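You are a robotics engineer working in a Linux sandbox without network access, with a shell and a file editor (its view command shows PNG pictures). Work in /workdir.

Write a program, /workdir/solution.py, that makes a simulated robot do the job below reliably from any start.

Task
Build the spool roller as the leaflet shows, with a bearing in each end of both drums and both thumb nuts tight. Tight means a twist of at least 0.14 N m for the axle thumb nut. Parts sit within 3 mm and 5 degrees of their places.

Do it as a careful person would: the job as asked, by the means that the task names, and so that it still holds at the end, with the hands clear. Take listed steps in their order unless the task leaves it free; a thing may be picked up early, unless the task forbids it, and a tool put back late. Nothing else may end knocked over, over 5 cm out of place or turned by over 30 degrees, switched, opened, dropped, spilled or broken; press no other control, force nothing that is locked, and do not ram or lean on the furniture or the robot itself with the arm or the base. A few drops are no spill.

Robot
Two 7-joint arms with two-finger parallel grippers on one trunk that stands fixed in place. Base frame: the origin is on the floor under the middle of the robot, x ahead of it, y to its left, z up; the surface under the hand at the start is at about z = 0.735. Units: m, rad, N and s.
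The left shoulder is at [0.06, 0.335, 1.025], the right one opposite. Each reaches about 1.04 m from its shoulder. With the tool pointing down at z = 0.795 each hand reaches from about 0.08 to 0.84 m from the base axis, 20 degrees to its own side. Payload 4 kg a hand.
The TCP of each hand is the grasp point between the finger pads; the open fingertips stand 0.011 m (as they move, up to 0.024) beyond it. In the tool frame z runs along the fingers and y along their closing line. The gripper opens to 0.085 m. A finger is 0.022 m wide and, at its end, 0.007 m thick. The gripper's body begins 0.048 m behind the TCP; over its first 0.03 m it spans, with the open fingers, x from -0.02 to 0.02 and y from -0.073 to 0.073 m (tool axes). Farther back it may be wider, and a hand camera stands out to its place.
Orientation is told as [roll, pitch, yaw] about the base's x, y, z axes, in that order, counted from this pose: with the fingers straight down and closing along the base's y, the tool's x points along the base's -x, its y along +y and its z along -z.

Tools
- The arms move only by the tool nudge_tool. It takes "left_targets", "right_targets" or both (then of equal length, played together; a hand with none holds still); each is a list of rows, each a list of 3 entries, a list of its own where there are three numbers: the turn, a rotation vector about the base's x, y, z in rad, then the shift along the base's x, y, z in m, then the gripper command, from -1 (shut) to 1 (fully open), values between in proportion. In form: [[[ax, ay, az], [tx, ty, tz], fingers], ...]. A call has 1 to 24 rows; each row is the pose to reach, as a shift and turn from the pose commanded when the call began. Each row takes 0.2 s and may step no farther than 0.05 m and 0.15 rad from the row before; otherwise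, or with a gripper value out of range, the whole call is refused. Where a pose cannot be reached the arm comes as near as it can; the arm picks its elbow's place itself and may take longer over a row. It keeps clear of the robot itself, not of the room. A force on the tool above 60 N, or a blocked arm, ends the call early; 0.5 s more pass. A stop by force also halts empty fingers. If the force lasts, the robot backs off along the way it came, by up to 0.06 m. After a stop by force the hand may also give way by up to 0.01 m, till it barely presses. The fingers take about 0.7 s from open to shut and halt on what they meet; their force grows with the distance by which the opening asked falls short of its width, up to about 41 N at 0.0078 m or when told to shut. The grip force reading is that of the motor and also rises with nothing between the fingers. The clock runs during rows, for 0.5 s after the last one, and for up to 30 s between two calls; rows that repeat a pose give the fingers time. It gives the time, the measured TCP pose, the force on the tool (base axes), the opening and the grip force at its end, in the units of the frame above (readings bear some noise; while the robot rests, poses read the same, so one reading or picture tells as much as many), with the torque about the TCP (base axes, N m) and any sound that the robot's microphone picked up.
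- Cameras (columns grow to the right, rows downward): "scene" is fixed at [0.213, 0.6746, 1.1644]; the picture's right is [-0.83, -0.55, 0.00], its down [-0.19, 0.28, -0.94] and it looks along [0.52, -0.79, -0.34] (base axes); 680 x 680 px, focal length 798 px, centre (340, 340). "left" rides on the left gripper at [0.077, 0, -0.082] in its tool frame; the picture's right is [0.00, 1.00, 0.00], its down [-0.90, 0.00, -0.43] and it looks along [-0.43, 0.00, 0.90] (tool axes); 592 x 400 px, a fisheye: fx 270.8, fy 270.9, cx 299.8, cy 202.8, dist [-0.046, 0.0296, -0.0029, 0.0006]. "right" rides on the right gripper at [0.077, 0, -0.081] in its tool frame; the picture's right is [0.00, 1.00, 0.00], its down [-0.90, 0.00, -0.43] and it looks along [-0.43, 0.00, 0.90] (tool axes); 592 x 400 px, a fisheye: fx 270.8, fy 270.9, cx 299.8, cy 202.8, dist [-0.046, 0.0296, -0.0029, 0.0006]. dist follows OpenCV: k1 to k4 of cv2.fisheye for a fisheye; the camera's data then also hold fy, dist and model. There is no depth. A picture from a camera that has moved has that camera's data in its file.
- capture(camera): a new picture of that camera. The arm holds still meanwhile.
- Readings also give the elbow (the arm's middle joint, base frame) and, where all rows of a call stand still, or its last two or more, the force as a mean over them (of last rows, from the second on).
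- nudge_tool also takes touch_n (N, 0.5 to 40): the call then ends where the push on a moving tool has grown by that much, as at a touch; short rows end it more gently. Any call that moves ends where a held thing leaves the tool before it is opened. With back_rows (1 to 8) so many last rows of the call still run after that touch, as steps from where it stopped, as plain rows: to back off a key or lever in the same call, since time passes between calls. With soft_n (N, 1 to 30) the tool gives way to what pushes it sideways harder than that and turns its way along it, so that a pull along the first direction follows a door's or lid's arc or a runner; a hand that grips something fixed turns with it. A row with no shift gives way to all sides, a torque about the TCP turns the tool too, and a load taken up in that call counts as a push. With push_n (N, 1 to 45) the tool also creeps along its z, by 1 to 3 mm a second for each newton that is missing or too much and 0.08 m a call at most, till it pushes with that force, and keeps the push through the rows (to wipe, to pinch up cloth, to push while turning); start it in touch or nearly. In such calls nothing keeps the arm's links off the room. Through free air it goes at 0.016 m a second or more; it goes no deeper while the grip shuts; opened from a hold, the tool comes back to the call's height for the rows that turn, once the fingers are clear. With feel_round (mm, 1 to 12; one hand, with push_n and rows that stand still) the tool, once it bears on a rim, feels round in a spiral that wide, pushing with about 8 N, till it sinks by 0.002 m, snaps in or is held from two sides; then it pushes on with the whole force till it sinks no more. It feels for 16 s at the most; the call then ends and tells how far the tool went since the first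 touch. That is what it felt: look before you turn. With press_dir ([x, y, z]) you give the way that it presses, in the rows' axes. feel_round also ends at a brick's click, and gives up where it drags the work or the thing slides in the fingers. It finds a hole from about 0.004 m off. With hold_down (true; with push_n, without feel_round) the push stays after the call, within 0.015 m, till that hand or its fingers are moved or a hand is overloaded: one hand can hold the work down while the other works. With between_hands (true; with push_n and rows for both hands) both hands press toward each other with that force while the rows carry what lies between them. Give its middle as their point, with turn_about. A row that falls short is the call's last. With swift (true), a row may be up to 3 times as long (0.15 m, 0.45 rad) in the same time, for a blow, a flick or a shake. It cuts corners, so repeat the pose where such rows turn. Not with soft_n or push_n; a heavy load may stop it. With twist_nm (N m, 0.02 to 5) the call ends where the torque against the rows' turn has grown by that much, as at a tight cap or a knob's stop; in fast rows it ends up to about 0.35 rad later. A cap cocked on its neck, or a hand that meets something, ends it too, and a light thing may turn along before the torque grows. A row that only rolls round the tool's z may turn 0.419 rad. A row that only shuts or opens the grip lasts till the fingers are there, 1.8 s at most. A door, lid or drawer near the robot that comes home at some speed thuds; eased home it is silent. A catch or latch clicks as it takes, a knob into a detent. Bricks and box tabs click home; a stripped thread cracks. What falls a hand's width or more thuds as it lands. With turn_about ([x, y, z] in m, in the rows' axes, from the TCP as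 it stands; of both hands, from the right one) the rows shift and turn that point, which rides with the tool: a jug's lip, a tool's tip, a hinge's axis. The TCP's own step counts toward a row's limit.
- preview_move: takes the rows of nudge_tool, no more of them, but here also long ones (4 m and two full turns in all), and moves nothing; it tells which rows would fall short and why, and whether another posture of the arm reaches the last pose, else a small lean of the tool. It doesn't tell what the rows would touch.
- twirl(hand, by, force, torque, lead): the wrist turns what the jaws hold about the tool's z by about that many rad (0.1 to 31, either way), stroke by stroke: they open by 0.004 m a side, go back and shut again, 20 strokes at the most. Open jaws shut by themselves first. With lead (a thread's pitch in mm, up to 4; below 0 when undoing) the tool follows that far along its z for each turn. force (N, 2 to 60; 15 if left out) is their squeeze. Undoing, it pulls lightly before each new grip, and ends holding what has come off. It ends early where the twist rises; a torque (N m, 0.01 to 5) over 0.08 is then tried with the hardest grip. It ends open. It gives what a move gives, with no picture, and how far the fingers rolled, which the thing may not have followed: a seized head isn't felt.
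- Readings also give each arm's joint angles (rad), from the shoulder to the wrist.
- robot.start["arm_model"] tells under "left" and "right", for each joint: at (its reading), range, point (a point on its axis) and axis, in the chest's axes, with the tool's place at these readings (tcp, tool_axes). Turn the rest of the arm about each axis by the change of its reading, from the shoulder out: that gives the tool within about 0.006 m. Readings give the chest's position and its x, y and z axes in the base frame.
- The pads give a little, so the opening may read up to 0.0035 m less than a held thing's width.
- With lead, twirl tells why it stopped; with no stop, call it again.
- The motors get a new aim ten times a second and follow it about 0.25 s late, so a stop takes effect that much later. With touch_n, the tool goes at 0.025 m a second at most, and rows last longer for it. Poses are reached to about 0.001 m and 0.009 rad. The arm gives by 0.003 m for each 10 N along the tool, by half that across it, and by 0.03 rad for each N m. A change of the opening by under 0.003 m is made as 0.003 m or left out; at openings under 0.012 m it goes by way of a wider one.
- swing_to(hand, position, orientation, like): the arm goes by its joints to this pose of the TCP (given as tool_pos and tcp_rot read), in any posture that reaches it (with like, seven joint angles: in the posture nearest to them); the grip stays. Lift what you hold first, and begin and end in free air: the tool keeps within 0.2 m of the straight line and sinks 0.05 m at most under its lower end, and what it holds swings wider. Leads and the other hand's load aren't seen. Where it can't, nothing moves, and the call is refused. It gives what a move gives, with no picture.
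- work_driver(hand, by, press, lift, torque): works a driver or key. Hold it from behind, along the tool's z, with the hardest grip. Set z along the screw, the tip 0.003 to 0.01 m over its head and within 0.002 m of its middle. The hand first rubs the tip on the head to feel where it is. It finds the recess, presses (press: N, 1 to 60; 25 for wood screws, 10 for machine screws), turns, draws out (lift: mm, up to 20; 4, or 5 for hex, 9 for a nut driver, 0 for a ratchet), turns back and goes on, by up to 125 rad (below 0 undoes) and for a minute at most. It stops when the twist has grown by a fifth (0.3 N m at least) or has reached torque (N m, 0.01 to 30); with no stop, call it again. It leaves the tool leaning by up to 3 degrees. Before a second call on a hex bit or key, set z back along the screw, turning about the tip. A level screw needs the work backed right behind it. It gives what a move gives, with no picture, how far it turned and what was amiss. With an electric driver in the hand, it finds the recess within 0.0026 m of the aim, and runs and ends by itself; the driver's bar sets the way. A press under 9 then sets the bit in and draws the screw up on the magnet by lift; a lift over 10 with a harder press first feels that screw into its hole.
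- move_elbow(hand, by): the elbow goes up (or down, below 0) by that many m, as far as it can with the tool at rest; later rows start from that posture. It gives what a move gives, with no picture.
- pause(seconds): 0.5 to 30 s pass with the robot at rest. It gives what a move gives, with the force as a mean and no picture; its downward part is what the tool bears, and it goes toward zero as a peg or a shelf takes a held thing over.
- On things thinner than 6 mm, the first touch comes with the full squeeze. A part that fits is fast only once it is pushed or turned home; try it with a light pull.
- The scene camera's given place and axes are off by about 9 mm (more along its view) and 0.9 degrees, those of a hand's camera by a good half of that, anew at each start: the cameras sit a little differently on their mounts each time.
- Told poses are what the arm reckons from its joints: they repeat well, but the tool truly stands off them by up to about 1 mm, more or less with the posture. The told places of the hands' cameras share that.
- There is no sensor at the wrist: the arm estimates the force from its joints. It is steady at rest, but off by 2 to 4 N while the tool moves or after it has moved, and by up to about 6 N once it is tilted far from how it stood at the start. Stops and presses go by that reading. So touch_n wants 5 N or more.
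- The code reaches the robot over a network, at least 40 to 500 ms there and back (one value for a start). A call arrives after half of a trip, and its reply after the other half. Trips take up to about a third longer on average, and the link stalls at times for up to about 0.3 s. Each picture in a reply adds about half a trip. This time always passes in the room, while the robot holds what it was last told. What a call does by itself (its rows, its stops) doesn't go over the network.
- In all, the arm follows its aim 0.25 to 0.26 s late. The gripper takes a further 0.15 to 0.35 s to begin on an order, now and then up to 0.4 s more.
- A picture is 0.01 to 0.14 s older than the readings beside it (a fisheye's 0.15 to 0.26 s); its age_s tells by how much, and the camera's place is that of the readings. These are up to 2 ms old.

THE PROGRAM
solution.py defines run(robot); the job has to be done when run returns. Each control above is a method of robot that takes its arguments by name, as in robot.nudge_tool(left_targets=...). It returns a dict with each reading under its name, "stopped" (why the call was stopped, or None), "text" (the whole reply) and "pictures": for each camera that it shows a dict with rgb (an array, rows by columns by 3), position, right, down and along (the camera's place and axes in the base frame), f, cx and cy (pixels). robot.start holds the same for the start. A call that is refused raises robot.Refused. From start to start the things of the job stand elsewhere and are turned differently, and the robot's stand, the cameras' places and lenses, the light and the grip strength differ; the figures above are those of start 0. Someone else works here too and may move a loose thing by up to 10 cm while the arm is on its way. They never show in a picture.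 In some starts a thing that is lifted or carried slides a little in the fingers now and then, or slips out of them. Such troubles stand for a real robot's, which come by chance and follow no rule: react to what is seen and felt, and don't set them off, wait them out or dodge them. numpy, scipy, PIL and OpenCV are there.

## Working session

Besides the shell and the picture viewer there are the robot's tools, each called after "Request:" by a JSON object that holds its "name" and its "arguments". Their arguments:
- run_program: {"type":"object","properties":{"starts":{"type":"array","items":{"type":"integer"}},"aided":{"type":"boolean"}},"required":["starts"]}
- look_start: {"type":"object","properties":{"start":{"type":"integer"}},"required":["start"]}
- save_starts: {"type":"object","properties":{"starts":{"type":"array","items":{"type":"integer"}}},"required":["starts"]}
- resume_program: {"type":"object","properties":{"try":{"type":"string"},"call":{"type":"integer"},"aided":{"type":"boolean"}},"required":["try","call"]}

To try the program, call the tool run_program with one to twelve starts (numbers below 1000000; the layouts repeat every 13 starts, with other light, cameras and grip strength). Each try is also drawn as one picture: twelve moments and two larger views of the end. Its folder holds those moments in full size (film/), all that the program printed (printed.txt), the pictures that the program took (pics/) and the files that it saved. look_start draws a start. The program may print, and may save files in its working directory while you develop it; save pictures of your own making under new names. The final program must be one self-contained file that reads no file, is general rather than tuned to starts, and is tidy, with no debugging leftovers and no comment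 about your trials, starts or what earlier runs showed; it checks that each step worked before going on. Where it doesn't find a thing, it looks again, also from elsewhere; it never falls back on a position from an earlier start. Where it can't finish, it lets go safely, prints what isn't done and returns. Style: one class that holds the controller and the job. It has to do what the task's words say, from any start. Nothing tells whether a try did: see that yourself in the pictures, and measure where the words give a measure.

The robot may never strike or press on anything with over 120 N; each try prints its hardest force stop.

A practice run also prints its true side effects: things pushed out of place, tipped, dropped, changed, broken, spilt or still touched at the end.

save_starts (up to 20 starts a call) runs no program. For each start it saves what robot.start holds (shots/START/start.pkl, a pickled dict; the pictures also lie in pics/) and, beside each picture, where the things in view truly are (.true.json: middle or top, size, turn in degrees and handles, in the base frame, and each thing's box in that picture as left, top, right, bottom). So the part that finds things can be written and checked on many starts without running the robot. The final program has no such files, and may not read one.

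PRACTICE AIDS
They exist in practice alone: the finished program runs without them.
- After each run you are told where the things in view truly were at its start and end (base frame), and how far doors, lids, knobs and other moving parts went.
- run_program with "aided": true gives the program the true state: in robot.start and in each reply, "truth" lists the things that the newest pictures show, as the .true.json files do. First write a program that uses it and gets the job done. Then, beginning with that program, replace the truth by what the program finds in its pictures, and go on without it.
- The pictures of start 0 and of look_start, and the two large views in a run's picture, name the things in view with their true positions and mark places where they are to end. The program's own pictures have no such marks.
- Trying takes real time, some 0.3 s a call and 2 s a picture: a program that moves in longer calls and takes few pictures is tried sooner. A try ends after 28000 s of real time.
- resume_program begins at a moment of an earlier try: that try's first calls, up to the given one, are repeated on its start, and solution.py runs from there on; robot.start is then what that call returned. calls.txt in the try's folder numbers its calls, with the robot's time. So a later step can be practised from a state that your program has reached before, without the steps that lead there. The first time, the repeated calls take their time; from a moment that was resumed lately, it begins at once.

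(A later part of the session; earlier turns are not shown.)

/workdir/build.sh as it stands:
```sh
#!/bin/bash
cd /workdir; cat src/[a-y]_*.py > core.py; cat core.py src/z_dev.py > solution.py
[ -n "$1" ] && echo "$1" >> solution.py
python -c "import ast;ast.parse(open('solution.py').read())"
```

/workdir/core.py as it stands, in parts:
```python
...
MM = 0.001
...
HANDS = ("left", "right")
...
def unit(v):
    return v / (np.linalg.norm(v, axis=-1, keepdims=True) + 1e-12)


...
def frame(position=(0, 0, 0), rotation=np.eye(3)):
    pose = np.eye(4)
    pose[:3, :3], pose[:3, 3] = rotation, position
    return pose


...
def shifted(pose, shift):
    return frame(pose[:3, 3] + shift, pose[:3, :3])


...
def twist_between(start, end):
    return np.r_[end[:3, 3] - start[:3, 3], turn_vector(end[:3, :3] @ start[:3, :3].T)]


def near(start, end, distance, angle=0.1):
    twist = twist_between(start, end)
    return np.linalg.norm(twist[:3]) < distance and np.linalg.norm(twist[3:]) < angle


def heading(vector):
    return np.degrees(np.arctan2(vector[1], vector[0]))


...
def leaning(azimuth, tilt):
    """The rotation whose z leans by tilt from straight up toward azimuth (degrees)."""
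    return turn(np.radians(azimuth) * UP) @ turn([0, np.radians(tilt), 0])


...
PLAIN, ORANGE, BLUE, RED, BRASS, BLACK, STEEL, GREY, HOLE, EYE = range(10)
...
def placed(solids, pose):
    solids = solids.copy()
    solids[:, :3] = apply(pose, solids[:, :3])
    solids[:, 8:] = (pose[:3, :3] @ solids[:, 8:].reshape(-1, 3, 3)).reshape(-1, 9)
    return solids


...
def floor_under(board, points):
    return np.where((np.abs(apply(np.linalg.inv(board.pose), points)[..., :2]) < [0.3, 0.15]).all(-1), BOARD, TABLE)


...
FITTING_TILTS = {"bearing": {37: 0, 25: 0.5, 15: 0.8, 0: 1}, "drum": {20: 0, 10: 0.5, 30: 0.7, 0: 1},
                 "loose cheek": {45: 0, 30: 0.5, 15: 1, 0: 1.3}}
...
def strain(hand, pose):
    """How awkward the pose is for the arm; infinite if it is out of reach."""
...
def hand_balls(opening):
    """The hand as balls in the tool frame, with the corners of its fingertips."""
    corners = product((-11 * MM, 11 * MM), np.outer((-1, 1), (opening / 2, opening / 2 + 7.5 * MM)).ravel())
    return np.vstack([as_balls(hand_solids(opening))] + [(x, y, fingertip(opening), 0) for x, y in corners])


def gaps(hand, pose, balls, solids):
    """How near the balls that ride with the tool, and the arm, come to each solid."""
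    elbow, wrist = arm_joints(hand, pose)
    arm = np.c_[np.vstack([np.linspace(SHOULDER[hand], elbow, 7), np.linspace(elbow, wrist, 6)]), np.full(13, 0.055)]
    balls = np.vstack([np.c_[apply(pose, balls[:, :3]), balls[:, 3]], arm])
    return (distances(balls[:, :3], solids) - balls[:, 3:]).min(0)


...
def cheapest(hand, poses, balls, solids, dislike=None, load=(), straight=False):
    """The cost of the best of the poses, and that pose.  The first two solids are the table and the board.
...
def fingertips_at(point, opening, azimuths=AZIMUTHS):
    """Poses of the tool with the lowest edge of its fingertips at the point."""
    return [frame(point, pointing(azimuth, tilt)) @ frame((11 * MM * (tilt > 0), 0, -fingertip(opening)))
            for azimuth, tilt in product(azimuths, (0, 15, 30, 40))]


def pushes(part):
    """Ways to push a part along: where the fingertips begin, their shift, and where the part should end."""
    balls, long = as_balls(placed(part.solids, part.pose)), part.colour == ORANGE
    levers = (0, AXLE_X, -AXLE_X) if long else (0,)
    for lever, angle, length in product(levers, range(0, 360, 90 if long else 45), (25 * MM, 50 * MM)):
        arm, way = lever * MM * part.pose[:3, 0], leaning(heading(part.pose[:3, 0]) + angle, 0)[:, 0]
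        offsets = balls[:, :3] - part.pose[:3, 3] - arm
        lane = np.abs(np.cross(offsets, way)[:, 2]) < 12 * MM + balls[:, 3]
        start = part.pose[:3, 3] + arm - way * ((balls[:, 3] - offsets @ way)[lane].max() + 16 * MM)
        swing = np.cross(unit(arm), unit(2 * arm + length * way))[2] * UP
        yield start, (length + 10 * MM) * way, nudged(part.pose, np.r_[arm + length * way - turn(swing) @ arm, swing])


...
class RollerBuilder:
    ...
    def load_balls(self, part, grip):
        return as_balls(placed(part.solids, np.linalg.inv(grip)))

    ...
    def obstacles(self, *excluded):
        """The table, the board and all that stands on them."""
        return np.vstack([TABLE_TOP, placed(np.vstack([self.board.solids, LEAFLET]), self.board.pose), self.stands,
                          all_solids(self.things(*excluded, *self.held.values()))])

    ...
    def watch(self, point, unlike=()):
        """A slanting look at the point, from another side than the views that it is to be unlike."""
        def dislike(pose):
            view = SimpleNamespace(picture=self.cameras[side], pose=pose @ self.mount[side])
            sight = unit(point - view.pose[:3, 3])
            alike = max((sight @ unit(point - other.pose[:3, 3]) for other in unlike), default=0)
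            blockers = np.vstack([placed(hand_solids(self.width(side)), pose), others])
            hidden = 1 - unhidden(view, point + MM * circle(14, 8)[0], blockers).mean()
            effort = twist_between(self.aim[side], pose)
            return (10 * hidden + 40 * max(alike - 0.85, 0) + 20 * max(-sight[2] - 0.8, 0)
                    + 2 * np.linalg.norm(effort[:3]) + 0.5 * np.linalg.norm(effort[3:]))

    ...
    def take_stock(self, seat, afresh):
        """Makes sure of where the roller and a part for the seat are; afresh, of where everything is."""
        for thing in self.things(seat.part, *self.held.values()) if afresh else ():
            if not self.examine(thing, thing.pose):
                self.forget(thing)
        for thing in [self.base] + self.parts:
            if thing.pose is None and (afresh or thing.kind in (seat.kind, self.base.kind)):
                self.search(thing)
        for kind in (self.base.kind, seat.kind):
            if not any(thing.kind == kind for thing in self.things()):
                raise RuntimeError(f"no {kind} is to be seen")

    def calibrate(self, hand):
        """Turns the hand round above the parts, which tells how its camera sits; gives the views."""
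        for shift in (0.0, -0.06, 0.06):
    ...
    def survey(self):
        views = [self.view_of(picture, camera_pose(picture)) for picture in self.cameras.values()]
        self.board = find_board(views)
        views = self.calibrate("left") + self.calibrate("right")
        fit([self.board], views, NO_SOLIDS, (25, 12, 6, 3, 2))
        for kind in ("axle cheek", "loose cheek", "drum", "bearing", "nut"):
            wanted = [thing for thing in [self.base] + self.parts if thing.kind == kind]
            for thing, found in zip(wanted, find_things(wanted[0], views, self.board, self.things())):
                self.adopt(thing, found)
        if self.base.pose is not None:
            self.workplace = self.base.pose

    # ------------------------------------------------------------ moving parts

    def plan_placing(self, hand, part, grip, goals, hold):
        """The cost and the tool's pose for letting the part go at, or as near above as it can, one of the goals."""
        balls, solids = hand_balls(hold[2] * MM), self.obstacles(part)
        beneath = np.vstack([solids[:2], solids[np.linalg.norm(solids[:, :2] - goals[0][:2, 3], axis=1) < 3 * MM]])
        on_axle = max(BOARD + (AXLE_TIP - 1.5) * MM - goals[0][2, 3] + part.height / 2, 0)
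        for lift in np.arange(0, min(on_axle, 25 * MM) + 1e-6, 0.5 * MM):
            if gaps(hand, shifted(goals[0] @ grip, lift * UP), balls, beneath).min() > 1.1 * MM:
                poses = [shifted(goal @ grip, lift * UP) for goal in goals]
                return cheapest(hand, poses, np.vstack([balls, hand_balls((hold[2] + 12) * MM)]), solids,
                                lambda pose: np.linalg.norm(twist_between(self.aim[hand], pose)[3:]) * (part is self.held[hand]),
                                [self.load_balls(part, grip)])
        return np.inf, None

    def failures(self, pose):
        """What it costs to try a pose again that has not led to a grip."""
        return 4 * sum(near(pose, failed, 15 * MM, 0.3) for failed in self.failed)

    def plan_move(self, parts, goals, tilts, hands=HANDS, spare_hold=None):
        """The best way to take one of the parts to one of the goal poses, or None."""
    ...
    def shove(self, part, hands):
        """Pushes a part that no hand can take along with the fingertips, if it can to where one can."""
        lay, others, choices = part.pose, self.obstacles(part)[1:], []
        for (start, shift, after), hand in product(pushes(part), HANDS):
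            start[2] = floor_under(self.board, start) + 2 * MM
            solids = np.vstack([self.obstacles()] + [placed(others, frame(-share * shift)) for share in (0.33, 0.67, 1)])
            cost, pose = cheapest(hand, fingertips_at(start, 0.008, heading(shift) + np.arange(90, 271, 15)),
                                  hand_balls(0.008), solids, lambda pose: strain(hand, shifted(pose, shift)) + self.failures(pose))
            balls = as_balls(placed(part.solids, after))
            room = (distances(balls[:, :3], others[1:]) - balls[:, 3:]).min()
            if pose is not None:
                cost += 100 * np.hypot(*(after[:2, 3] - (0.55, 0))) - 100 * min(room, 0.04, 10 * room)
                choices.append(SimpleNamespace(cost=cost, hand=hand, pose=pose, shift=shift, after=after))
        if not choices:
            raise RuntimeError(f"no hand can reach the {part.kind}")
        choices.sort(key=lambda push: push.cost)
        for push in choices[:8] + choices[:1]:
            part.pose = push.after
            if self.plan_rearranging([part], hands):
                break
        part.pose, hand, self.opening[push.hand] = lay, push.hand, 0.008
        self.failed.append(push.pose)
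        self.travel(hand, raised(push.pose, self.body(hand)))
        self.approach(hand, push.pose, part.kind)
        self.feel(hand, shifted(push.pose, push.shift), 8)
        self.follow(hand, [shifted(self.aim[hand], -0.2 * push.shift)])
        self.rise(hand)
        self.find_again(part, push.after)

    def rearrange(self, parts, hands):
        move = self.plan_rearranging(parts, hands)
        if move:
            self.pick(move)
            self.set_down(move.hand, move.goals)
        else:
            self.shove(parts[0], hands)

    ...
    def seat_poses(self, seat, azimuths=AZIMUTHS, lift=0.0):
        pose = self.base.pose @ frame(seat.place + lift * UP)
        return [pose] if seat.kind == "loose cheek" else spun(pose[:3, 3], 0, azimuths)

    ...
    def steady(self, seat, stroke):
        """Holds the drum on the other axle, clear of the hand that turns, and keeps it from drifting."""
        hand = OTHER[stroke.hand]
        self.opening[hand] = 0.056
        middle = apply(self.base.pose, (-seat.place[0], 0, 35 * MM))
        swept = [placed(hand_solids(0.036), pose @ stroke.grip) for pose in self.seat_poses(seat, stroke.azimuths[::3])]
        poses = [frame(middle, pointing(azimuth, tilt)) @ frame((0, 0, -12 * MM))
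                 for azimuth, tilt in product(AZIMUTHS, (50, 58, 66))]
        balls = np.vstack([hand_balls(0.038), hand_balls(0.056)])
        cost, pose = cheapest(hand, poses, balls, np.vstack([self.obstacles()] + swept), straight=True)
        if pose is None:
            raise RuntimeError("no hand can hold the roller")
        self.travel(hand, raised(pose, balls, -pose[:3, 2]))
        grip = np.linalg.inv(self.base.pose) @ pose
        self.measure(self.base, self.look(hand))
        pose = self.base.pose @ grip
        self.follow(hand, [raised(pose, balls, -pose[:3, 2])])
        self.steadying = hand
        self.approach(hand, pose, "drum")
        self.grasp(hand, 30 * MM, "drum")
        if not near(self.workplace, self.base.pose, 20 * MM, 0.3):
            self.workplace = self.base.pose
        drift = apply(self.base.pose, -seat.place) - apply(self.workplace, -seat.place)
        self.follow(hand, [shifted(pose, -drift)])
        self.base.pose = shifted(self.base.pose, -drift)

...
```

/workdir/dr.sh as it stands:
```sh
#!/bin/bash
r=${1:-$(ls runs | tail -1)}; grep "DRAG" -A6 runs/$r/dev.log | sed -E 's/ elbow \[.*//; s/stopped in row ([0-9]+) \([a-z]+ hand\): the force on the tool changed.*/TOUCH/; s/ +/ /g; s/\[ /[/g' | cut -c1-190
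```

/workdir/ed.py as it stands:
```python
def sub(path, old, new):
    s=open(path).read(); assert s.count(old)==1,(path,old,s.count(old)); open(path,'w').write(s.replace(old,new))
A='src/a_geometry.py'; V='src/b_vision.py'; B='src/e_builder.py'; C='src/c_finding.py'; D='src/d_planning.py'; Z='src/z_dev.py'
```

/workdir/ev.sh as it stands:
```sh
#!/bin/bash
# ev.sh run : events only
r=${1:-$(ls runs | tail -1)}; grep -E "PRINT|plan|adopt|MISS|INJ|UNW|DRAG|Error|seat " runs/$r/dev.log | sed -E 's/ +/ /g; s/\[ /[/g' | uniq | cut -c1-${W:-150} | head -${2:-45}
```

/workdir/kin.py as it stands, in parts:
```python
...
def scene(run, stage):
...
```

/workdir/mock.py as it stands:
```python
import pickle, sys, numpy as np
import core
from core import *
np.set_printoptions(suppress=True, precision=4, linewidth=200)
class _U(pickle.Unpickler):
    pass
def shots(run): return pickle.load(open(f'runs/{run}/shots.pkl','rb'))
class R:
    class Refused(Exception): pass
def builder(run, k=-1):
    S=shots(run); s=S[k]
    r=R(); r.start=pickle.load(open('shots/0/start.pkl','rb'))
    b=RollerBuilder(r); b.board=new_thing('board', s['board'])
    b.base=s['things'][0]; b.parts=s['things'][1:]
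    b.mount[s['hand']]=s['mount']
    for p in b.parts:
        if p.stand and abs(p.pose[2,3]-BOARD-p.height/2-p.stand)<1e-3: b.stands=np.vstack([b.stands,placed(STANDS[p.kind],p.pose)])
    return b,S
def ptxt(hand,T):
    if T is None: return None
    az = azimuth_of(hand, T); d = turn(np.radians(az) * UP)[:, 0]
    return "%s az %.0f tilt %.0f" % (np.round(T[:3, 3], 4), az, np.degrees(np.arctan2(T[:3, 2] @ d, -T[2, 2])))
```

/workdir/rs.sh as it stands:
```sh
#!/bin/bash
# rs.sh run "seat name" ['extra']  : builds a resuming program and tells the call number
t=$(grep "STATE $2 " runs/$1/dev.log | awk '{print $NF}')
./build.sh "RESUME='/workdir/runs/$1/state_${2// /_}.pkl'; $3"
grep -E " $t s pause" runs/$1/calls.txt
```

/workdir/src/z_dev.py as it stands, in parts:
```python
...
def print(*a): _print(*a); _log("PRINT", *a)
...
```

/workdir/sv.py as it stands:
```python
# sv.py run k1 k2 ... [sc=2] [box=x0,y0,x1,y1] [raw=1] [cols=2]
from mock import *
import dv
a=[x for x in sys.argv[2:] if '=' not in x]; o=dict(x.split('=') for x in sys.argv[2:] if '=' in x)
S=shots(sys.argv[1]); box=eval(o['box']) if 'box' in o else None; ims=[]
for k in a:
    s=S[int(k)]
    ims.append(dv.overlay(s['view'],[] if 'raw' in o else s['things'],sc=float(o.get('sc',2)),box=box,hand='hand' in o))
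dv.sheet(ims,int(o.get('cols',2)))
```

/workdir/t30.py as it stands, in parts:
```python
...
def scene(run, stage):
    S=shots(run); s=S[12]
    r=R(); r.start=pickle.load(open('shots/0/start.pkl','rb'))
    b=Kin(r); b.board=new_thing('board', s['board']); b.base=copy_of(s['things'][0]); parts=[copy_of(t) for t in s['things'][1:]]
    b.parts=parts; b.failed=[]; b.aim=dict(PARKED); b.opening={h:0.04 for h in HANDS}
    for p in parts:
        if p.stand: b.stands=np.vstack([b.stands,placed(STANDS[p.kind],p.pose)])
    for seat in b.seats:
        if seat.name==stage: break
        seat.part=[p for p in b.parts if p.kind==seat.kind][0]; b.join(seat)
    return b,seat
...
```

```bash
cd /workdir && python - <<'E'
from ed import *
sub(B,'''                cost += 100 * np.hypot(*(after[:2, 3] - (0.55, 0))) - 100 * min(room, 0.04, 10 * room)
''','''                jams = room < -2 * MM and near(lay, after, 1)
                cost += 200 * np.hypot(*(after[:2, 3] - (0.55, 0))) - 100 * np.clip(room, 0, 0.04) + 30 * jams
''')
E
./build.sh; (timeout 570 python -u t30.py "loose cheek" 6 2 far > /tmp/a.txt 2>&1 &  timeout 570 python -u t30.py "loose cheek" 6 1 far > /tmp/b.txt 2>&1; wait); cat /tmp/a.txt /tmp/b.txt
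```

```text
18 [0.823 0.076 0.75 ] az -97 lean 0 ['shove', '(795 74 -123)'] ok room 0 9.1s
18 [0.845 0.037 0.75 ] az -87 lean 0 ['shove', '(846 12 -87)', 'shove', '(848 -13 -87)', 'shove', '(849 -38 -87)', 'shove', '(851 -63 -87)', 'shove', '(852 -88 -87)', 'shove', '(854 -113 -87)'] no grip brings a loose cheek to its place room 2 191.1s
18 [0.837 0.009 0.75 ] az -99 lean 0 ['shove', '(829 -41 -99)', '0(-1mm)'] ok room 5 12.2s
18 [ 0.827 -0.016  0.75 ] az -88 lean 0 ['shove', '(825 34 -88)', 'shove', '(826 9 -88)', 'shove', '(825 34 -88)', 'shove', '(826 9 -88)', 'shove', '(827 -16 -88)', 'shove', '(826 9 -88)'] no grip brings a loose cheek to its place room -1 195.8s
18 [0.848 0.016 0.75 ] az -94 lean 0 ['shove', '(849 41 -94)', 'shove', '(851 66 -94)', 'shove', '(853 91 -94)', 'shove', '(854 116 -94)', 'shove', '(856 141 -94)', 'shove', '(858 166 -94)'] no grip brings a loose cheek to its place room -1 190.8s
18 [ 0.844 -0.006  0.75 ] az -96 lean 0 ['shove', '(846 18 -96)', 'shove', '(848 43 -96)', 'shove', '(851 68 -96)', 'shove', '(853 93 -96)', 'shove', '(856 118 -96)', 'shove', '(858 143 -96)'] no grip brings a loose cheek to its place room 2 174.9s
17 [ 0.826 -0.075  0.75 ] az -82 lean 0 ['shove', '(823 -50 -82)', '0(-1mm)'] ok room 42 14.5s
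17 [ 0.791 -0.06   0.75 ] az -84 lean 0 ['shove', '(786 -11 -84)', '0(-1mm)'] ok room 9 11.3s
```

```bash
cd /workdir && cat > t35.py <<'E'
from kin import *
b,seat=scene('018_start18','loose cheek'); b.steps=[]
print(b.board.pose[:3,3],heading(b.board.pose[:3,0]),b.base.pose[:3,3],heading(b.base.pose[:3,0]))
part=[p for p in b.parts if p.kind==seat.kind][0]; print(part.pose[:3,3])
part.pose=frame((0.827,-0.016,0.7495),leaning(-88,0))
others=b.obstacles(part)[1:]
for start,shift,after in pushes(part):
    if shift[0]>-0.02: continue
    start[2]=floor_under(b.board,start)+2*MM
    solids = np.vstack([b.obstacles()] + [placed(others, frame(-share * shift)) for share in (0.33, 0.67, 1)])
    print(start,shift)
    for hand in HANDS:
        R=[]
        for pose in fingertips_at(start, 0.008, heading(shift) + np.arange(90, 271, 15)):
            if np.isfinite(strain(hand,pose)):
                g=gaps(hand,pose,hand_balls(0.008),solids); R.append((g.min(),g.argmin(),solids[g.argmin(),:3],ptxt(hand,pose)))
        if R: print('  ',hand,max(R,key=lambda r:r[0]))
E
python t35.py; python sv.py 018_start18 0 4 5 10 raw=1 sc=1.3
```

```text
[0.7049 0.0194 0.7458] -89.80591309769746 [0.6695 0.0197 0.7495] -89.93213962510184
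[0.7904 0.0201 0.7585]
[ 0.8515 -0.0151  0.748 ] [-0.035  -0.0012  0.    ]
   left (np.float64(0.0021808847678877526), np.int64(113), array([0.7398, 0.0206, 0.7403]), '[ 0.8445 -0.0154  0.7735] az 2 tilt 40')
   right (np.float64(0.0021808847678877526), np.int64(113), array([0.7398, 0.0206, 0.7403]), '[ 0.8445 -0.0154  0.7735] az 2 tilt 40')
[ 0.8515 -0.0151  0.748 ] [-0.06   -0.0021  0.    ]
   left (np.float64(-0.002546531701079789), np.int64(116), array([ 0.8484, -0.0048,  0.7505]), '[ 0.8478 -0.0092  0.7735] az -58 tilt 40')
   right (np.float64(-0.003136924342114343), np.int64(116), array([ 0.8484, -0.0048,  0.7505]), '[ 0.8482 -0.0213  0.7735] az 62 tilt 40')
[ 0.8593 -0.0649  0.737 ] [-0.035  -0.0012  0.    ]
   left (np.float64(-0.009156902889933184), np.int64(2), array([0.9449, 0.0202, 0.8608]), '[ 0.8523 -0.0651  0.7625] az 2 tilt 40')
   right (np.float64(-0.009156902889933184), np.int64(2), array([0.9449, 0.0202, 0.8608]), '[ 0.8523 -0.0651  0.7625] az 2 tilt 40')
[ 0.8593 -0.0649  0.737 ] [-0.06   -0.0021  0.    ]
   left (np.float64(-0.009156902889933184), np.int64(2), array([0.9449, 0.0202, 0.8608]), '[ 0.8523 -0.0651  0.7625] az 2 tilt 40')
   right (np.float64(-0.009156902889933184), np.int64(2), array([0.9449, 0.0202, 0.8608]), '[ 0.8523 -0.0651  0.7625] az 2 tilt 40')
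[0.8558 0.035  0.737 ] [-0.035  -0.0012  0.    ]
   left (np.float64(-0.007291676177728431), np.int64(113), array([0.7398, 0.0206, 0.7403]), '[0.8488 0.0348 0.7625] az 2 tilt 40')
   right (np.float64(-0.007291676177728431), np.int64(113), array([0.7398, 0.0206, 0.7403]), '[0.8488 0.0348 0.7625] az 2 tilt 40')
[0.8558 0.035  0.737 ] [-0.06   -0.0021  0.    ]
   left (np.float64(-0.007296035776847362), np.int64(113), array([0.7648, 0.0215, 0.7403]), '[0.8488 0.0348 0.7625] az 2 tilt 40')
   right (np.float64(-0.007296035776847362), np.int64(113), array([0.7648, 0.0215, 0.7403]), '[0.8488 0.0348 0.7625] az 2 tilt 40')
```

View /workdir/v/a.png

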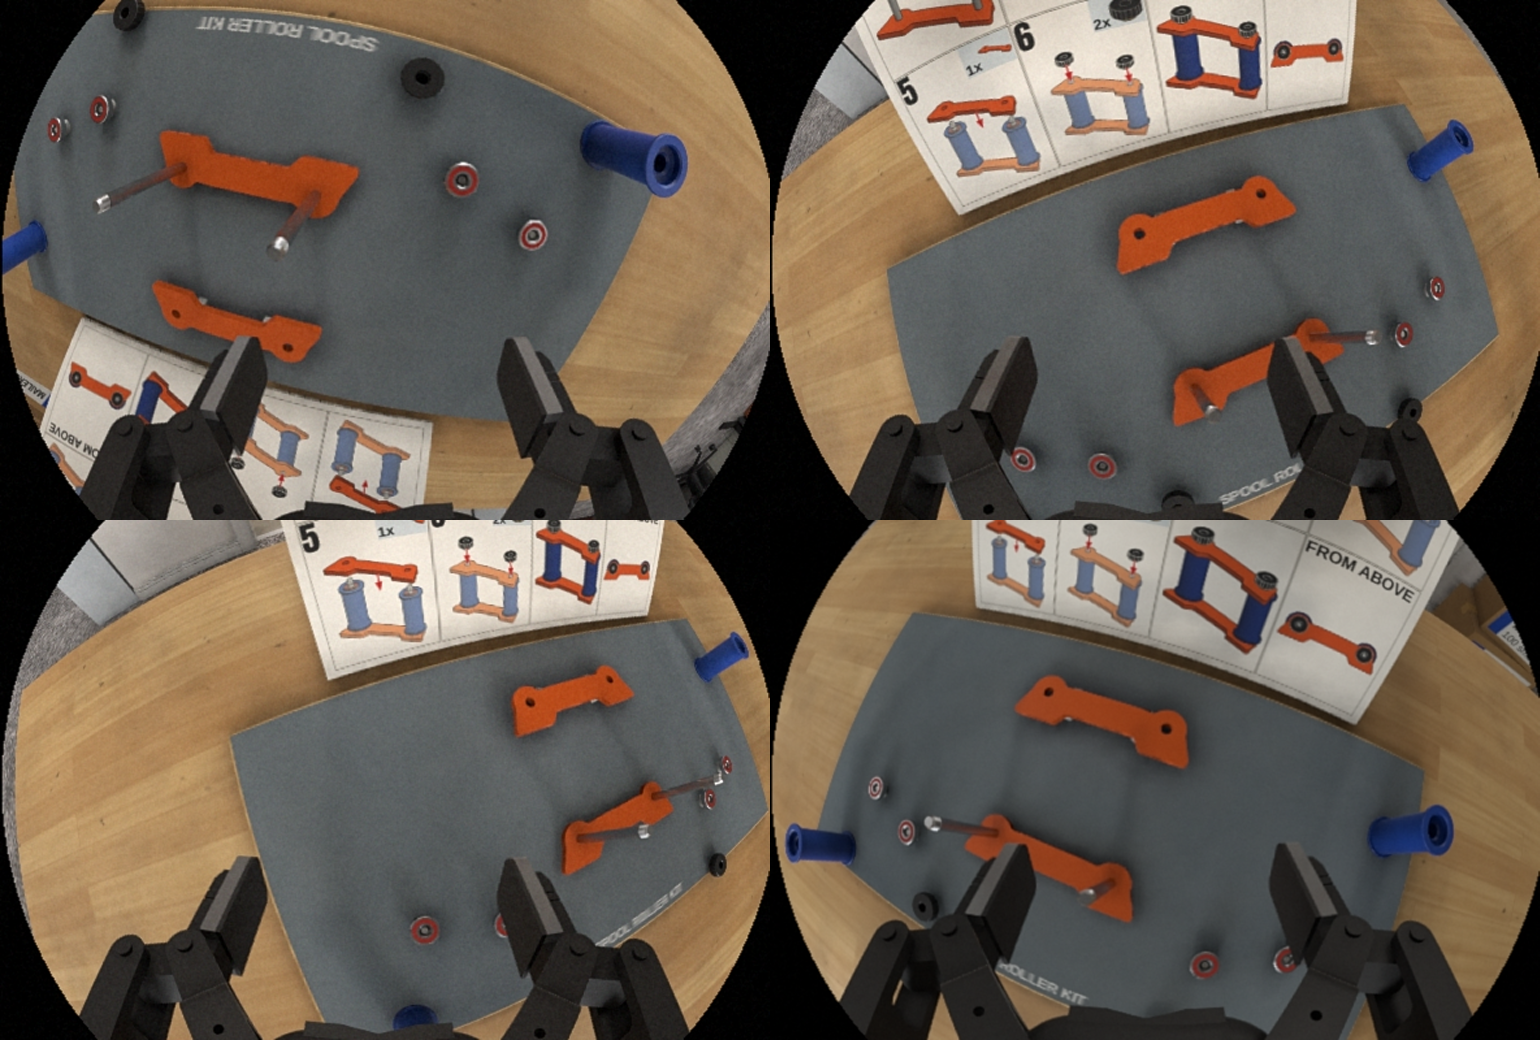

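```bash
cd /workdir && python - <<'E'
from ed import *
sub(B,'''            start[2] = floor_under(self.board, start) + 2 * MM
''','''            start[2] = floor_under(self.board, np.array([start, start + shift])).max() + 2 * MM
''')
sub(B,'''            cost, pose = cheapest(hand, fingertips_at(start, 0.008, heading(shift) + np.arange(90, 271, 15)),
                                  hand_balls(0.008), solids, lambda pose: strain(hand, shifted(pose, shift)) + self.failures(pose))
''','''            poses = [pose for back in (8 * MM, 16 * MM)
                     for pose in fingertips_at(start - back * unit(shift), 0.008, heading(shift) + np.arange(90, 271, 15))]
            cost, pose = cheapest(hand, poses, hand_balls(0.008), solids,
                                  lambda pose: strain(hand, shifted(pose, shift)) + self.failures(pose))
''')
sub(D,'''way * ((balls[:, 3] - offsets @ way)[lane].max() + 16 * MM)''','''way * (balls[:, 3] - offsets @ way)[lane].max()''')
sub(D,'where the fingertips begin, their shift','where the fingertips meet it, their shift')
E
./build.sh; (timeout 570 python -u t30.py "loose cheek" 6 2 far > /tmp/a.txt 2>&1 &  timeout 570 python -u t30.py "loose cheek" 6 1 far > /tmp/b.txt 2>&1; wait); cat /tmp/a.txt /tmp/b.txt
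```

```text
18 [0.823 0.076 0.75 ] az -97 lean 0 ['shove', '(795 74 -123)'] ok room 0 14.0s
18 [0.845 0.037 0.75 ] az -87 lean 0 ['shove', '(846 12 -87)', 'shove', '(848 -13 -87)', 'shove', '(849 -38 -87)', 'shove', '(851 -63 -87)', 'shove', '(852 -88 -87)', 'shove', '(854 -113 -87)'] no grip brings a loose cheek to its place room 2 231.0s
18 [0.837 0.009 0.75 ] az -99 lean 0 ['shove', '(808 8 -125)'] ok room 5 12.0s
18 [ 0.827 -0.016  0.75 ] az -88 lean 0 ['shove', '(799 -22 -113)', '0(-1mm)'] ok room -1 16.2s
18 [0.834 0.076 0.75 ] az -93 lean 0 ['shove', '(831 26 -93)', 'shove', '(829 -23 -93)', 'shove', '(800 -27 -118)', '0(-1mm)'] ok room 8 89.9s
17 [ 0.825 -0.015  0.75 ] az -86 lean 0 ['shove', '(796 -12 -61)', '0(-1mm)', '0(-1mm)', '0(-1mm)', '0(-1mm)', '0(-1mm)'] no grip brings a loose cheek to its place room 27 18.4s
17 [ 0.843 -0.014  0.75 ] az -89 lean 0 ['shove', '(815 -19 -114)', '0(-1mm)'] ok room 47 8.7s
17 [ 0.804 -0.102  0.75 ] az -83 lean 0 ['shove', '(776 -110 -109)', '0(-1mm)'] ok room 21 17.6s
(np.int64(0), 'no grip brings a loose cheek to its place', 7) 1
(np.int64(0), 'no grip brings a loose cheek to its place', 12) 1
(np.int64(0), 'ok', 0) 5
(np.int64(0), 'ok', 1) 5
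(np.int64(0), 'ok', 2) 2
(np.int64(0), 'ok', 3) 3
(np.int64(0), 'ok', 7) 1
18 [0.848 0.016 0.75 ] az -94 lean 0 ['shove', '(849 41 -94)', 'shove', '(851 66 -94)', 'shove', '(853 91 -94)', 'shove', '(854 116 -94)', 'shove', '(856 141 -94)', 'shove', '(858 166 -94)'] no grip brings a loose cheek to its place room -1 226.3s
18 [ 0.844 -0.006  0.75 ] az -96 lean 0 ['shove', '(846 18 -96)', 'shove', '(848 43 -96)', 'shove', '(851 68 -96)', 'shove', '(853 93 -96)', 'shove', '(856 118 -96)', 'shove', '(858 143 -96)'] no grip brings a loose cheek to its place room 2 245.8s
17 [ 0.826 -0.075  0.75 ] az -82 lean 0 ['shove', '(814 -78 -96)', '0(-1mm)'] ok room 42 19.9s
17 [ 0.791 -0.06   0.75 ] az -84 lean 0 ['shove', '(786 -11 -84)', '0(-1mm)'] ok room 9 17.6s
```

```bash
cd /workdir && cat > t35.py <<'E'
from kin import *
b,seat=scene('018_start17','loose cheek'); b.steps=[]
part=[p for p in b.parts if p.kind==seat.kind][0]
part.pose=frame((0.796,-0.012,0.7495),leaning(-61,0))
for k in range(4):
    m=b.plan_move([part],b.seat_poses(seat),FITTING_TILTS[seat.kind]); print(m and m.cost)
    if m: break
    b.rearrange([part],HANDS); print(part.pose[:3,3],heading(part.pose[:3,0]))
E
python t35.py
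```

```text
None
[0.64   0.14   0.7495] -59.999999999999986
None
[0.64   0.14   0.7495] -59.99999999999999
None
[0.64   0.14   0.7495] -59.999999999999986
None
[0.64   0.14   0.7495] -59.99999999999999
```

```bash
cd /workdir && python - <<'E'
from ed import *
sub(B,'''        balls, solids = hand_balls(hold[2] * MM), self.obstacles(part)
        beneath =''','''        def dislike(pose):
            askew = np.linalg.norm(twist_between(self.base.pose @ grip, pose)[3:]) * (part.colour == ORANGE)
            return 2 * askew + np.linalg.norm(twist_between(self.aim[hand], pose)[3:]) * (part is self.held[hand])

        balls, solids = hand_balls(hold[2] * MM), self.obstacles(part)
        beneath =''')
sub(B,'''                return cheapest(hand, poses, np.vstack([balls, hand_balls((hold[2] + 12) * MM)]), solids,
                                lambda pose: np.linalg.norm(twist_between(self.aim[hand], pose)[3:]) * (part is self.held[hand]),
                                [self.load_balls(part, grip)])
''','''                return cheapest(hand, poses, np.vstack([balls, hand_balls((hold[2] + 12) * MM)]), solids, dislike,
                                [self.load_balls(part, grip)])
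''')
E
./build.sh; python t35.py; (timeout 570 python -u t30.py "loose cheek" 40 3 near > /tmp/a.txt 2>&1 &  timeout 570 python -u t30.py "loose cheek" 40 4 > /tmp/b.txt 2>&1; wait); cat /tmp/a.txt /tmp/b.txt
```

```text
None
[0.64   0.14   0.7495] 45.00000000000001
4.771110110236968
17 [ 0.794 -0.118  0.75 ] az 280 lean 0 ['shove', '(767 -128 -105)', '0(-1mm)'] ok room 17 11.7s
17 [0.791 0.013 0.75 ] az 86 lean 0 ['shove', '(778 16 100)'] ok room 6 9.7s
17 [ 0.783 -0.075  0.75 ] az 89 lean 0 ['shove', '(770 -76 75)'] ok room 15 16.3s
17 [ 0.783 -0.132  0.75 ] az 114 lean 0 ['shove', '(759 -148 89)'] ok room 6 13.2s
(np.int64(0), 'ok', 0) 60
(np.int64(0), 'ok', 1) 56
(np.int64(0), 'ok', 2) 3
(np.int64(0), 'ok', 3) 1
18 [ 0.823 -0.058  0.75 ] az 266 lean 0 ['shove', '(795 -61 -119)'] ok room 1 8.8s
18 [ 0.839 -0.145  0.75 ] az 92 lean 0 ['shove', '(837 -95 92)', 'shove', '(836 -45 92)', 'shove', '(834 5 92)', 'shove', '(833 30 92)', 'shove', '(832 55 92)', 'shove', '(834 5 92)'] no grip brings a loose cheek to its place room 2 149.4s
17 [ 0.877 -0.029  0.738] az 273 lean 0 ['shove', '(827 -32 -87)', 'shove', '(802 -34 -87)', '0(-1mm)'] ok room 81 32.3s
17 [ 0.912 -0.109  0.738] az 252 lean 0 ['shove', '(884 -105 -133)', '0(-1mm)'] ok room 34 7.3s
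17 [ 0.922 -0.113  0.738] az 280 lean 0 ['shove', '(893 -113 -54)', '0(-1mm)'] ok room 61 15.7s
17 [ 0.901 -0.398  0.738] az 249 lean 0 ['shove', '(873 -392 -136)', '0(-1mm)'] ok room 125 11.8s
17 [0.912 0.003 0.738] az 93 lean 0 ['shove', '(883 6 119)', '0(-1mm)'] ok room 122 5.7s
17 [0.876 0.166 0.738] az 268 lean 0 ['shove', '(826 168 -92)', 'shove', '(776 170 -92)', '0(-1mm)'] ok room 83 45.4s
17 [ 0.856 -0.37   0.738] az 75 lean 0 ['shove', '(807 -356 75)', 'shove', '(779 -353 49)'] ok room 94 27.7s
17 [ 0.929 -0.288  0.738] az 294 lean 0 ['shove', '(901 -295 -40)'] ok room 37 9.5s
(np.int64(0), 'no grip brings a loose cheek to its place', 12) 1
(np.int64(0), 'ok', 0) 96
(np.int64(0), 'ok', 1) 14
(np.int64(0), 'ok', 2) 2
(np.int64(0), 'ok', 3) 4
(np.int64(0), 'ok', 4) 1
(np.int64(0), 'ok', 5) 2
```

```bash
cd /workdir && python - <<'E'
from ed import *
sub(B,'twist_between(self.base.pose @ grip, pose)','twist_between(self.workplace @ grip, pose)')
sub(B,'''        if self.base.pose is not None:
            self.workplace = self.base.pose

''','''
''')
sub(B,'''        if not near(self.workplace, self.base.pose, 20 * MM, 0.3):
            self.workplace = self.base.pose
        drift''','''        drift''')
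sub(B,'''                raise RuntimeError(f"no {kind} is to be seen")
''','''                raise RuntimeError(f"no {kind} is to be seen")
        if not near(self.workplace, self.base.pose, 20 * MM, 0.3):
            self.workplace = self.base.pose
''')
for f in ('t30.py','kin.py'): sub(f,"b.parts=parts;","b.workplace=b.base.pose; b.parts=parts;")
E
./rs.sh 021_start40 "loose cheek" 'DROPS=("loose cheek",)*6; STOP_AT="thumb nut 1"; SEED=1; NEAR=0.035; CHANCE=1'
```

```text
187 364.4 s pause
```

Request:
{"name": "resume_program", "arguments": {"try": "021_start40", "call": 187, "aided": true}}

```text
start 40: the program ran to its end; ended at 1053 s after 340 calls; force stops 0; side effects: none; picture: runs/027_start40/film.png
truly, at the start (base frame, m): drum bearing middle [0.635, 0.155, 0.756], turned -90.0 degrees; roller drum middle [0.713, 0.207, 0.783], turned -113.0 degrees; drum bearing middle [0.655, 0.215, 0.756], turned -90.0 degrees; drum bearing middle [0.635, -0.115, 0.756], turned -90.0 degrees; roller drum middle [0.706, -0.254, 0.783], turned -140.0 degrees; drum bearing middle [0.655, -0.175, 0.756], turned -90.0 degrees; loose cheek middle [0.786, 0.02, 0.758], turned -90.0 degrees; axle thumb nut middle [0.546, 0.097, 0.746], turned 113.0 degrees; axle thumb nut middle [0.591, -0.098, 0.753], turned -4.0 degrees; axle cheek middle [0.666, 0.02, 0.794], turned -90.0 degrees; spool roller kit board middle [0.705, 0.02, 0.746], turned -90.0 degrees
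truly, at the end (base frame, m): roller drum middle [0.67, 0.07, 0.791], turned -113.0 degrees; roller drum middle [0.67, -0.03, 0.791], turned -141.0 degrees; loose cheek middle [0.666, 0.02, 0.832], turned -90.0 degrees; axle thumb nut middle [0.546, 0.097, 0.746], turned 113.0 degrees; axle thumb nut middle [0.591, -0.098, 0.753], turned -4.0 degrees; axle cheek middle [0.666, 0.02, 0.794], turned -90.0 degrees; spool roller kit board middle [0.705, 0.02, 0.746], turned -90.0 degrees
loose cheek: the loose cheek slipped out of the left hand
loose cheek: the loose cheek isn't on its axle
loose cheek: the loose cheek slipped out of the left hand
loose cheek: the loose cheek slipped out of the left hand
loose cheek: the loose cheek slipped out of the left hand
loose cheek: the loose cheek is no longer where it was
loose cheek: the loose cheek slipped out of the left hand
loose cheek: the loose cheek slipped out of the left hand
loose cheek: the loose cheek isn't on its axle
loose cheek: in place
dev stop
Not done: thumb nut 1, thumb nut 2
```

```bash
cd /workdir && ./ev.sh "" 120 | grep -vE "adopt (nut|axle)|UNW|PRINT|None$"; ./dr.sh
```

```text
 plan 0.3s to lean 0 loose cheek left cost 3.82 [0.788 0.0328 0.7737] az -90 tilt 45 point [-1.5 0. 20. ]
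 INJECTED DROP at [0.6461 0.0267 0.8857] az -89 tilt 45 share 1.00
 seat None loose cheek match 0.05 at [0.6696 0.0201 0.8503] lean 0.0 yaw -89.9 moved [-0. 0.1 17.8] [-0. 0. -0.] TRUE err [36.6 5.1 97.3] tilt 174 yaw
 adopt loose cheek match 0.70 at [0.6259 0.0142 0.752 ] lean 0.0 yaw 86.3 TRUE err [0.9 -1. -1. ] tilt 174 yaw -93.0
 plan 0.8s to lean 0 loose cheek left cost 6.32 [0.6277 0.0141 0.7715] az 86 tilt 0 point [0. 0. 19.5]
 INJECTED DROP at [0.6732 0.0507 0.8841] az -90 tilt -0 share 1.00
 adopt loose cheek match 0.87 at [0.7271 0.0583 0.7495] lean 0.0 yaw 58.9 TRUE err [0.5 -0.7 0.5] tilt 0 yaw 59.0
 DRAG loose cheek [0.7271 0.0583 0.7495]
 plan 1.0s to lean 0 ROUGH loose cheek left cost 2.80 [0.7141 0.1266 0.77 ] az 84 tilt -0 point [0. 0. 20.5]
 adopt loose cheek match 0.83 at [0.7086 0.0594 0.7495] lean 0.0 yaw 87.4 TRUE err [1.6 0.2 0.5] tilt 0 yaw 87.0
 plan 1.1s to lean 0 ROUGH loose cheek left cost 3.88 [0.7149 0.109 0.7724] az 87 tilt -20 point [8. 0. 21.5]
 adopt loose cheek match 0.77 at [0.4609 0.2381 0.7385] lean 0.0 yaw -89.9 TRUE err [0.9 -0.9 0.5] tilt 0 yaw -90.0
 plan 0.4s to lean 0 loose cheek left cost 4.32 [0.459 0.2381 0.7605] az -90 tilt -0 point [0. 0. 22.]
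 INJECTED DROP at [0.657 0.0482 0.886 ] az -90 tilt -0 share 0.00
 adopt loose cheek match 0.72 at [0.6194 0.0519 0.7513] lean 0.0 yaw 96.4 TRUE err [0.4 0.4 -1.7] tilt 176 yaw -85.0
 plan 0.5s to lean 0 loose cheek left cost 15.90 [0.6193 0.0466 0.7764] az 96 tilt 30 point [-8. -0. 24.5]
 INJECTED DROP at [0.6959 -0.0005 0.8894] az -90 tilt 30 share 1.00
 adopt loose cheek match 0.84 at [0.7329 -0.0024 0.7495] lean 0.0 yaw -83.9 TRUE err [1.9 -0.9 0.5] tilt 180 yaw 96.0
 plan 0.2s to lean 0 loose cheek left cost 5.55 [0.7305 0.0026 0.7736] az -84 tilt 30 point [-7.5 0. 23.5]
 MISSED loose cheek match 0.01 at [0.7329 -0.0009 0.7495] lean 0.0 yaw -81.8 moved [1.4 0.9 -0. ] [-0. 0. 2.] TRUE err [-36.1 87.5 0.5] tilt 180 yaw 9
 adopt loose cheek match 0.83 at [0.7696 -0.0883 0.7495] lean 0.0 yaw -83.3 TRUE err [0.6 0.3 0.5] tilt 180 yaw 97.0
 plan 0.3s to lean 0 loose cheek left cost 5.92 [0.7665 -0.0773 0.7721] az -83 tilt 45 point [-8. 0. 24.]
 INJECTED DROP at [0.6951 0.0033 0.8869] az -89 tilt 45 share 0.80
 adopt loose cheek match 0.83 at [0.7401 -0.0037 0.7495] lean 0.0 yaw -87.7 TRUE err [1.1 -0.9 0.5] tilt 180 yaw 92.0
 plan 0.3s to lean 0 loose cheek left cost 5.31 [0.738 0.0015 0.7736] az -88 tilt 30 point [-7.5 0. 23.5]
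 INJECTED DROP at [0.6549 0.0196 0.8877] az -90 tilt 30 share 0.00
 seat None loose cheek match 0.03 at [0.6698 0.0201 0.8525] lean 0.0 yaw -89.8 moved [0. -0. 20.] [-0. 0. -0.] TRUE err [39.8 10.1 99.5] tilt 5 yaw 85
 adopt loose cheek match 0.72 at [0.6219 0.0105 0.7525] lean 0.0 yaw 84.0 TRUE err [-0.2 0. -0.5] tilt 5 yaw 85.0
 plan 2.4s to lean 0 loose cheek left cost 2.86 [0.624 0.0133 0.7728] az 84 tilt -10 point [0.5 0. 20.5]
 adopt loose cheek match 0.80 at [0.4612 0.2372 0.7385] lean 0.0 yaw -75.3 TRUE err [0.3 -1.8 0.5] tilt 0 yaw -75.0
 plan 0.3s to lean 0 loose cheek left cost 4.04 [0.4594 0.2367 0.7605] az -75 tilt -0 point [0. 0. 22.]
 seat False loose cheek match 0.71 at [0.6696 0.0205 0.836 ] lean 0.2 yaw -89.7 moved [-0.2 0.1 3.5] [-0.2 -0. 0.2] TRUE err [-0.4 0.5 1. ] tilt 3 yaw
 PRESS plan
 seat True loose cheek match 0.89 at [0.6698 0.0201 0.8326] lean 0.0 yaw -90.0 moved [-0.1 0. 0.1] [0. -0. -0.1] TRUE err [-0.2 0.1 0.6] tilt 0 yaw -9
 DRAG loose cheek [0.7271 0.0583 0.7495]
 plan 0.7s to lean 0 None
 plan 0.7s to lean 0 ROUGH None
 plan 0.7s to lean 0 ROUGH None
 plan 1.0s to lean 0 ROUGH loose cheek left cost 2.80 [0.7141 0.1266 0.77 ] az 84 tilt -0 point [0. 0. 20.5]
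 531.4 go l [0.791 0.0818 0.8849] az -2 tilt 15 err [0.7 0.7 -1.1] 0.008 w 8.1 f 0 F [-0.6, 0.4, 0.7] Tz -0.01 
 536.5 approach l [0.7901 0.0803 0.7742] az -1 tilt 15 err [-0.2 -0.8 0.2] 0.003 w 8.1 f 0 F [0.6, 1.4, 1.4] Tz -0.01 
```

```bash
cd /workdir && cp -r src src_bak2 && ./build.sh 'DROPS=("bearing",)*2+("drum",)*2+("loose cheek",)*2+("nut",)*2; NEAR=0.03; CHANCE=1'
```

```text
(no output)
```

Request:
{"name": "run_program", "arguments": {"starts": [60,56], "aided": true}}

```text
start 60: the program ran to its end; ended at 3906 s after 2141 calls; force stops 0; side effects: none; picture: runs/028_start60/film.png
truly, at the start (base frame, m): drum bearing middle [0.635, 0.155, 0.756], turned -90.0 degrees; roller drum middle [0.678, 0.309, 0.783], turned 53.0 degrees; drum bearing middle [0.655, 0.215, 0.756], turned -90.0 degrees; drum bearing middle [0.635, -0.115, 0.756], turned -90.0 degrees; roller drum middle [0.694, -0.241, 0.783], turned -65.0 degrees; drum bearing middle [0.655, -0.175, 0.756], turned -90.0 degrees; loose cheek middle [0.786, 0.02, 0.758], turned -90.0 degrees; axle thumb nut middle [0.591, 0.183, 0.753], turned 126.0 degrees; axle thumb nut middle [0.547, -0.132, 0.747], turned -47.0 degrees; axle cheek middle [0.666, 0.02, 0.794], turned -90.0 degrees; spool roller kit board middle [0.705, 0.02, 0.746], turned -90.0 degrees
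truly, at the end (base frame, m): drum bearing middle [0.646, 0.054, 0.755], turned -136.0 degrees; roller drum middle [0.627, 0.086, 0.786], turned 62.0 degrees; drum bearing middle [0.668, -0.058, 0.753], turned -82.0 degrees; drum bearing middle [0.67, 0.069, 0.756], turned -73.0 degrees; roller drum middle [0.66, -0.009, 0.767], turned 98.0 degrees; drum bearing middle [0.67, -0.031, 0.756], turned -180.0 degrees; loose cheek middle [0.785, 0.024, 0.758], turned -93.0 degrees; axle thumb nut middle [0.591, 0.183, 0.753], turned 126.0 degrees; axle thumb nut middle [0.547, -0.132, 0.747], turned -47.0 degrees; axle cheek middle [0.666, 0.019, 0.794], turned -90.0 degrees; spool roller kit board middle [0.705, 0.02, 0.746], turned -90.0 degrees
lower bearing 1: the bearing slipped out of the left hand
lower bearing 1: the bearing isn't on its axle
lower bearing 1: the bearing slipped out of the left hand
lower bearing 1: the bearing isn't on its axle
lower bearing 1: in place
lower bearing 2: the bearing slipped out of the left hand
lower bearing 2: the bearing isn't on its axle
lower bearing 2: the bearing slipped out of the right hand
lower bearing 2: the bearing isn't on its axle
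lower bearing 2: no hand can reach the bearing
lower bearing 2: the left hand didn't get hold of the bearing
lower bearing 2: no bearing is to be seen
lower bearing 2: in place
drum 1: the drum slipped out of the left hand
drum 1: the drum isn't on its axle
drum 1: the drum slipped out of the right hand
drum 1: the axle cheek is no longer where it was
drum 1: the axle cheek is no longer where it was
drum 1: the axle cheek is no longer where it was
drum 1: the axle cheek is no longer where it was
drum 1: the axle cheek is no longer where it was
drum 1: the axle cheek is no longer where it was
drum 1: the axle cheek is no longer where it was
gave up on the drum 1
Not done: drum 1, drum 2, upper bearing 1, upper bearing 2, loose cheek, thumb nut 1, thumb nut 2

start 56: the program ran to its end; ended at 4041 s after 2420 calls; force stops 0; side effects: none; picture: runs/028_start56/film.png
truly, at the start (base frame, m): drum bearing middle [0.765, -0.205, 0.756], turned 90.0 degrees; roller drum middle [0.59, -0.293, 0.783], turned -139.0 degrees; drum bearing middle [0.745, -0.265, 0.756], turned 90.0 degrees; drum bearing middle [0.765, 0.065, 0.756], turned 90.0 degrees; roller drum middle [0.62, 0.125, 0.783], turned -31.0 degrees; drum bearing middle [0.745, 0.125, 0.756], turned 90.0 degrees; loose cheek middle [0.614, -0.07, 0.758], turned 90.0 degrees; axle thumb nut middle [0.842, -0.205, 0.753], turned -102.0 degrees; axle thumb nut middle [0.69, 0.052, 0.753], turned 90.0 degrees; leaflet middle [0.44, -0.07, 0.868], turned 90.0 degrees; spool roller kit board middle [0.695, -0.07, 0.746], turned 90.0 degrees; axle cheek middle [0.734, -0.07, 0.794], turned 90.0 degrees
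truly, at the end (base frame, m): drum bearing middle [0.731, -0.12, 0.756], turned 72.0 degrees; roller drum middle [0.59, -0.293, 0.783], turned -139.0 degrees; drum bearing middle [0.73, -0.02, 0.756], turned 96.0 degrees; drum bearing middle [0.73, -0.02, 0.77], turned 120.0 degrees; roller drum middle [0.62, 0.125, 0.783], turned -31.0 degrees; drum bearing middle [0.73, -0.02, 0.763], turned 90.0 degrees; loose cheek middle [0.614, -0.07, 0.758], turned 90.0 degrees; axle thumb nut middle [0.842, -0.205, 0.753], turned -102.0 degrees; axle thumb nut middle [0.69, 0.052, 0.753], turned 90.0 degrees; leaflet middle [0.44, -0.07, 0.868], turned 90.0 degrees; spool roller kit board middle [0.695, -0.07, 0.746], turned 90.0 degrees; axle cheek middle [0.735, -0.07, 0.794], turned 90.0 degrees
lower bearing 1: the bearing slipped out of the right hand
lower bearing 1: the bearing isn't on its axle
lower bearing 1: the bearing slipped out of the right hand
lower bearing 1: the bearing isn't on its axle
lower bearing 1: in place
lower bearing 2: the bearing slipped out of the right hand
lower bearing 2: the bearing slipped out of the left hand
lower bearing 2: the bearing sticks on its axle
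lower bearing 2: the bearing sticks on its axle
lower bearing 2: no bearing is to be seen
lower bearing 2: no hand can reach the bearing
lower bearing 2: no hand can reach the bearing
lower bearing 2: no hand can reach the bearing
lower bearing 2: no bearing is to be seen
lower bearing 2: no bearing is to be seen
lower bearing 2: no bearing is to be seen
lower bearing 2: no bearing is to be seen
lower bearing 2: no bearing is to be seen
lower bearing 2: no bearing is to be seen
gave up on the lower bearing 2
Not done: lower bearing 2, drum 1, drum 2, upper bearing 1, upper bearing 2, loose cheek, thumb nut 1, thumb nut 2
```

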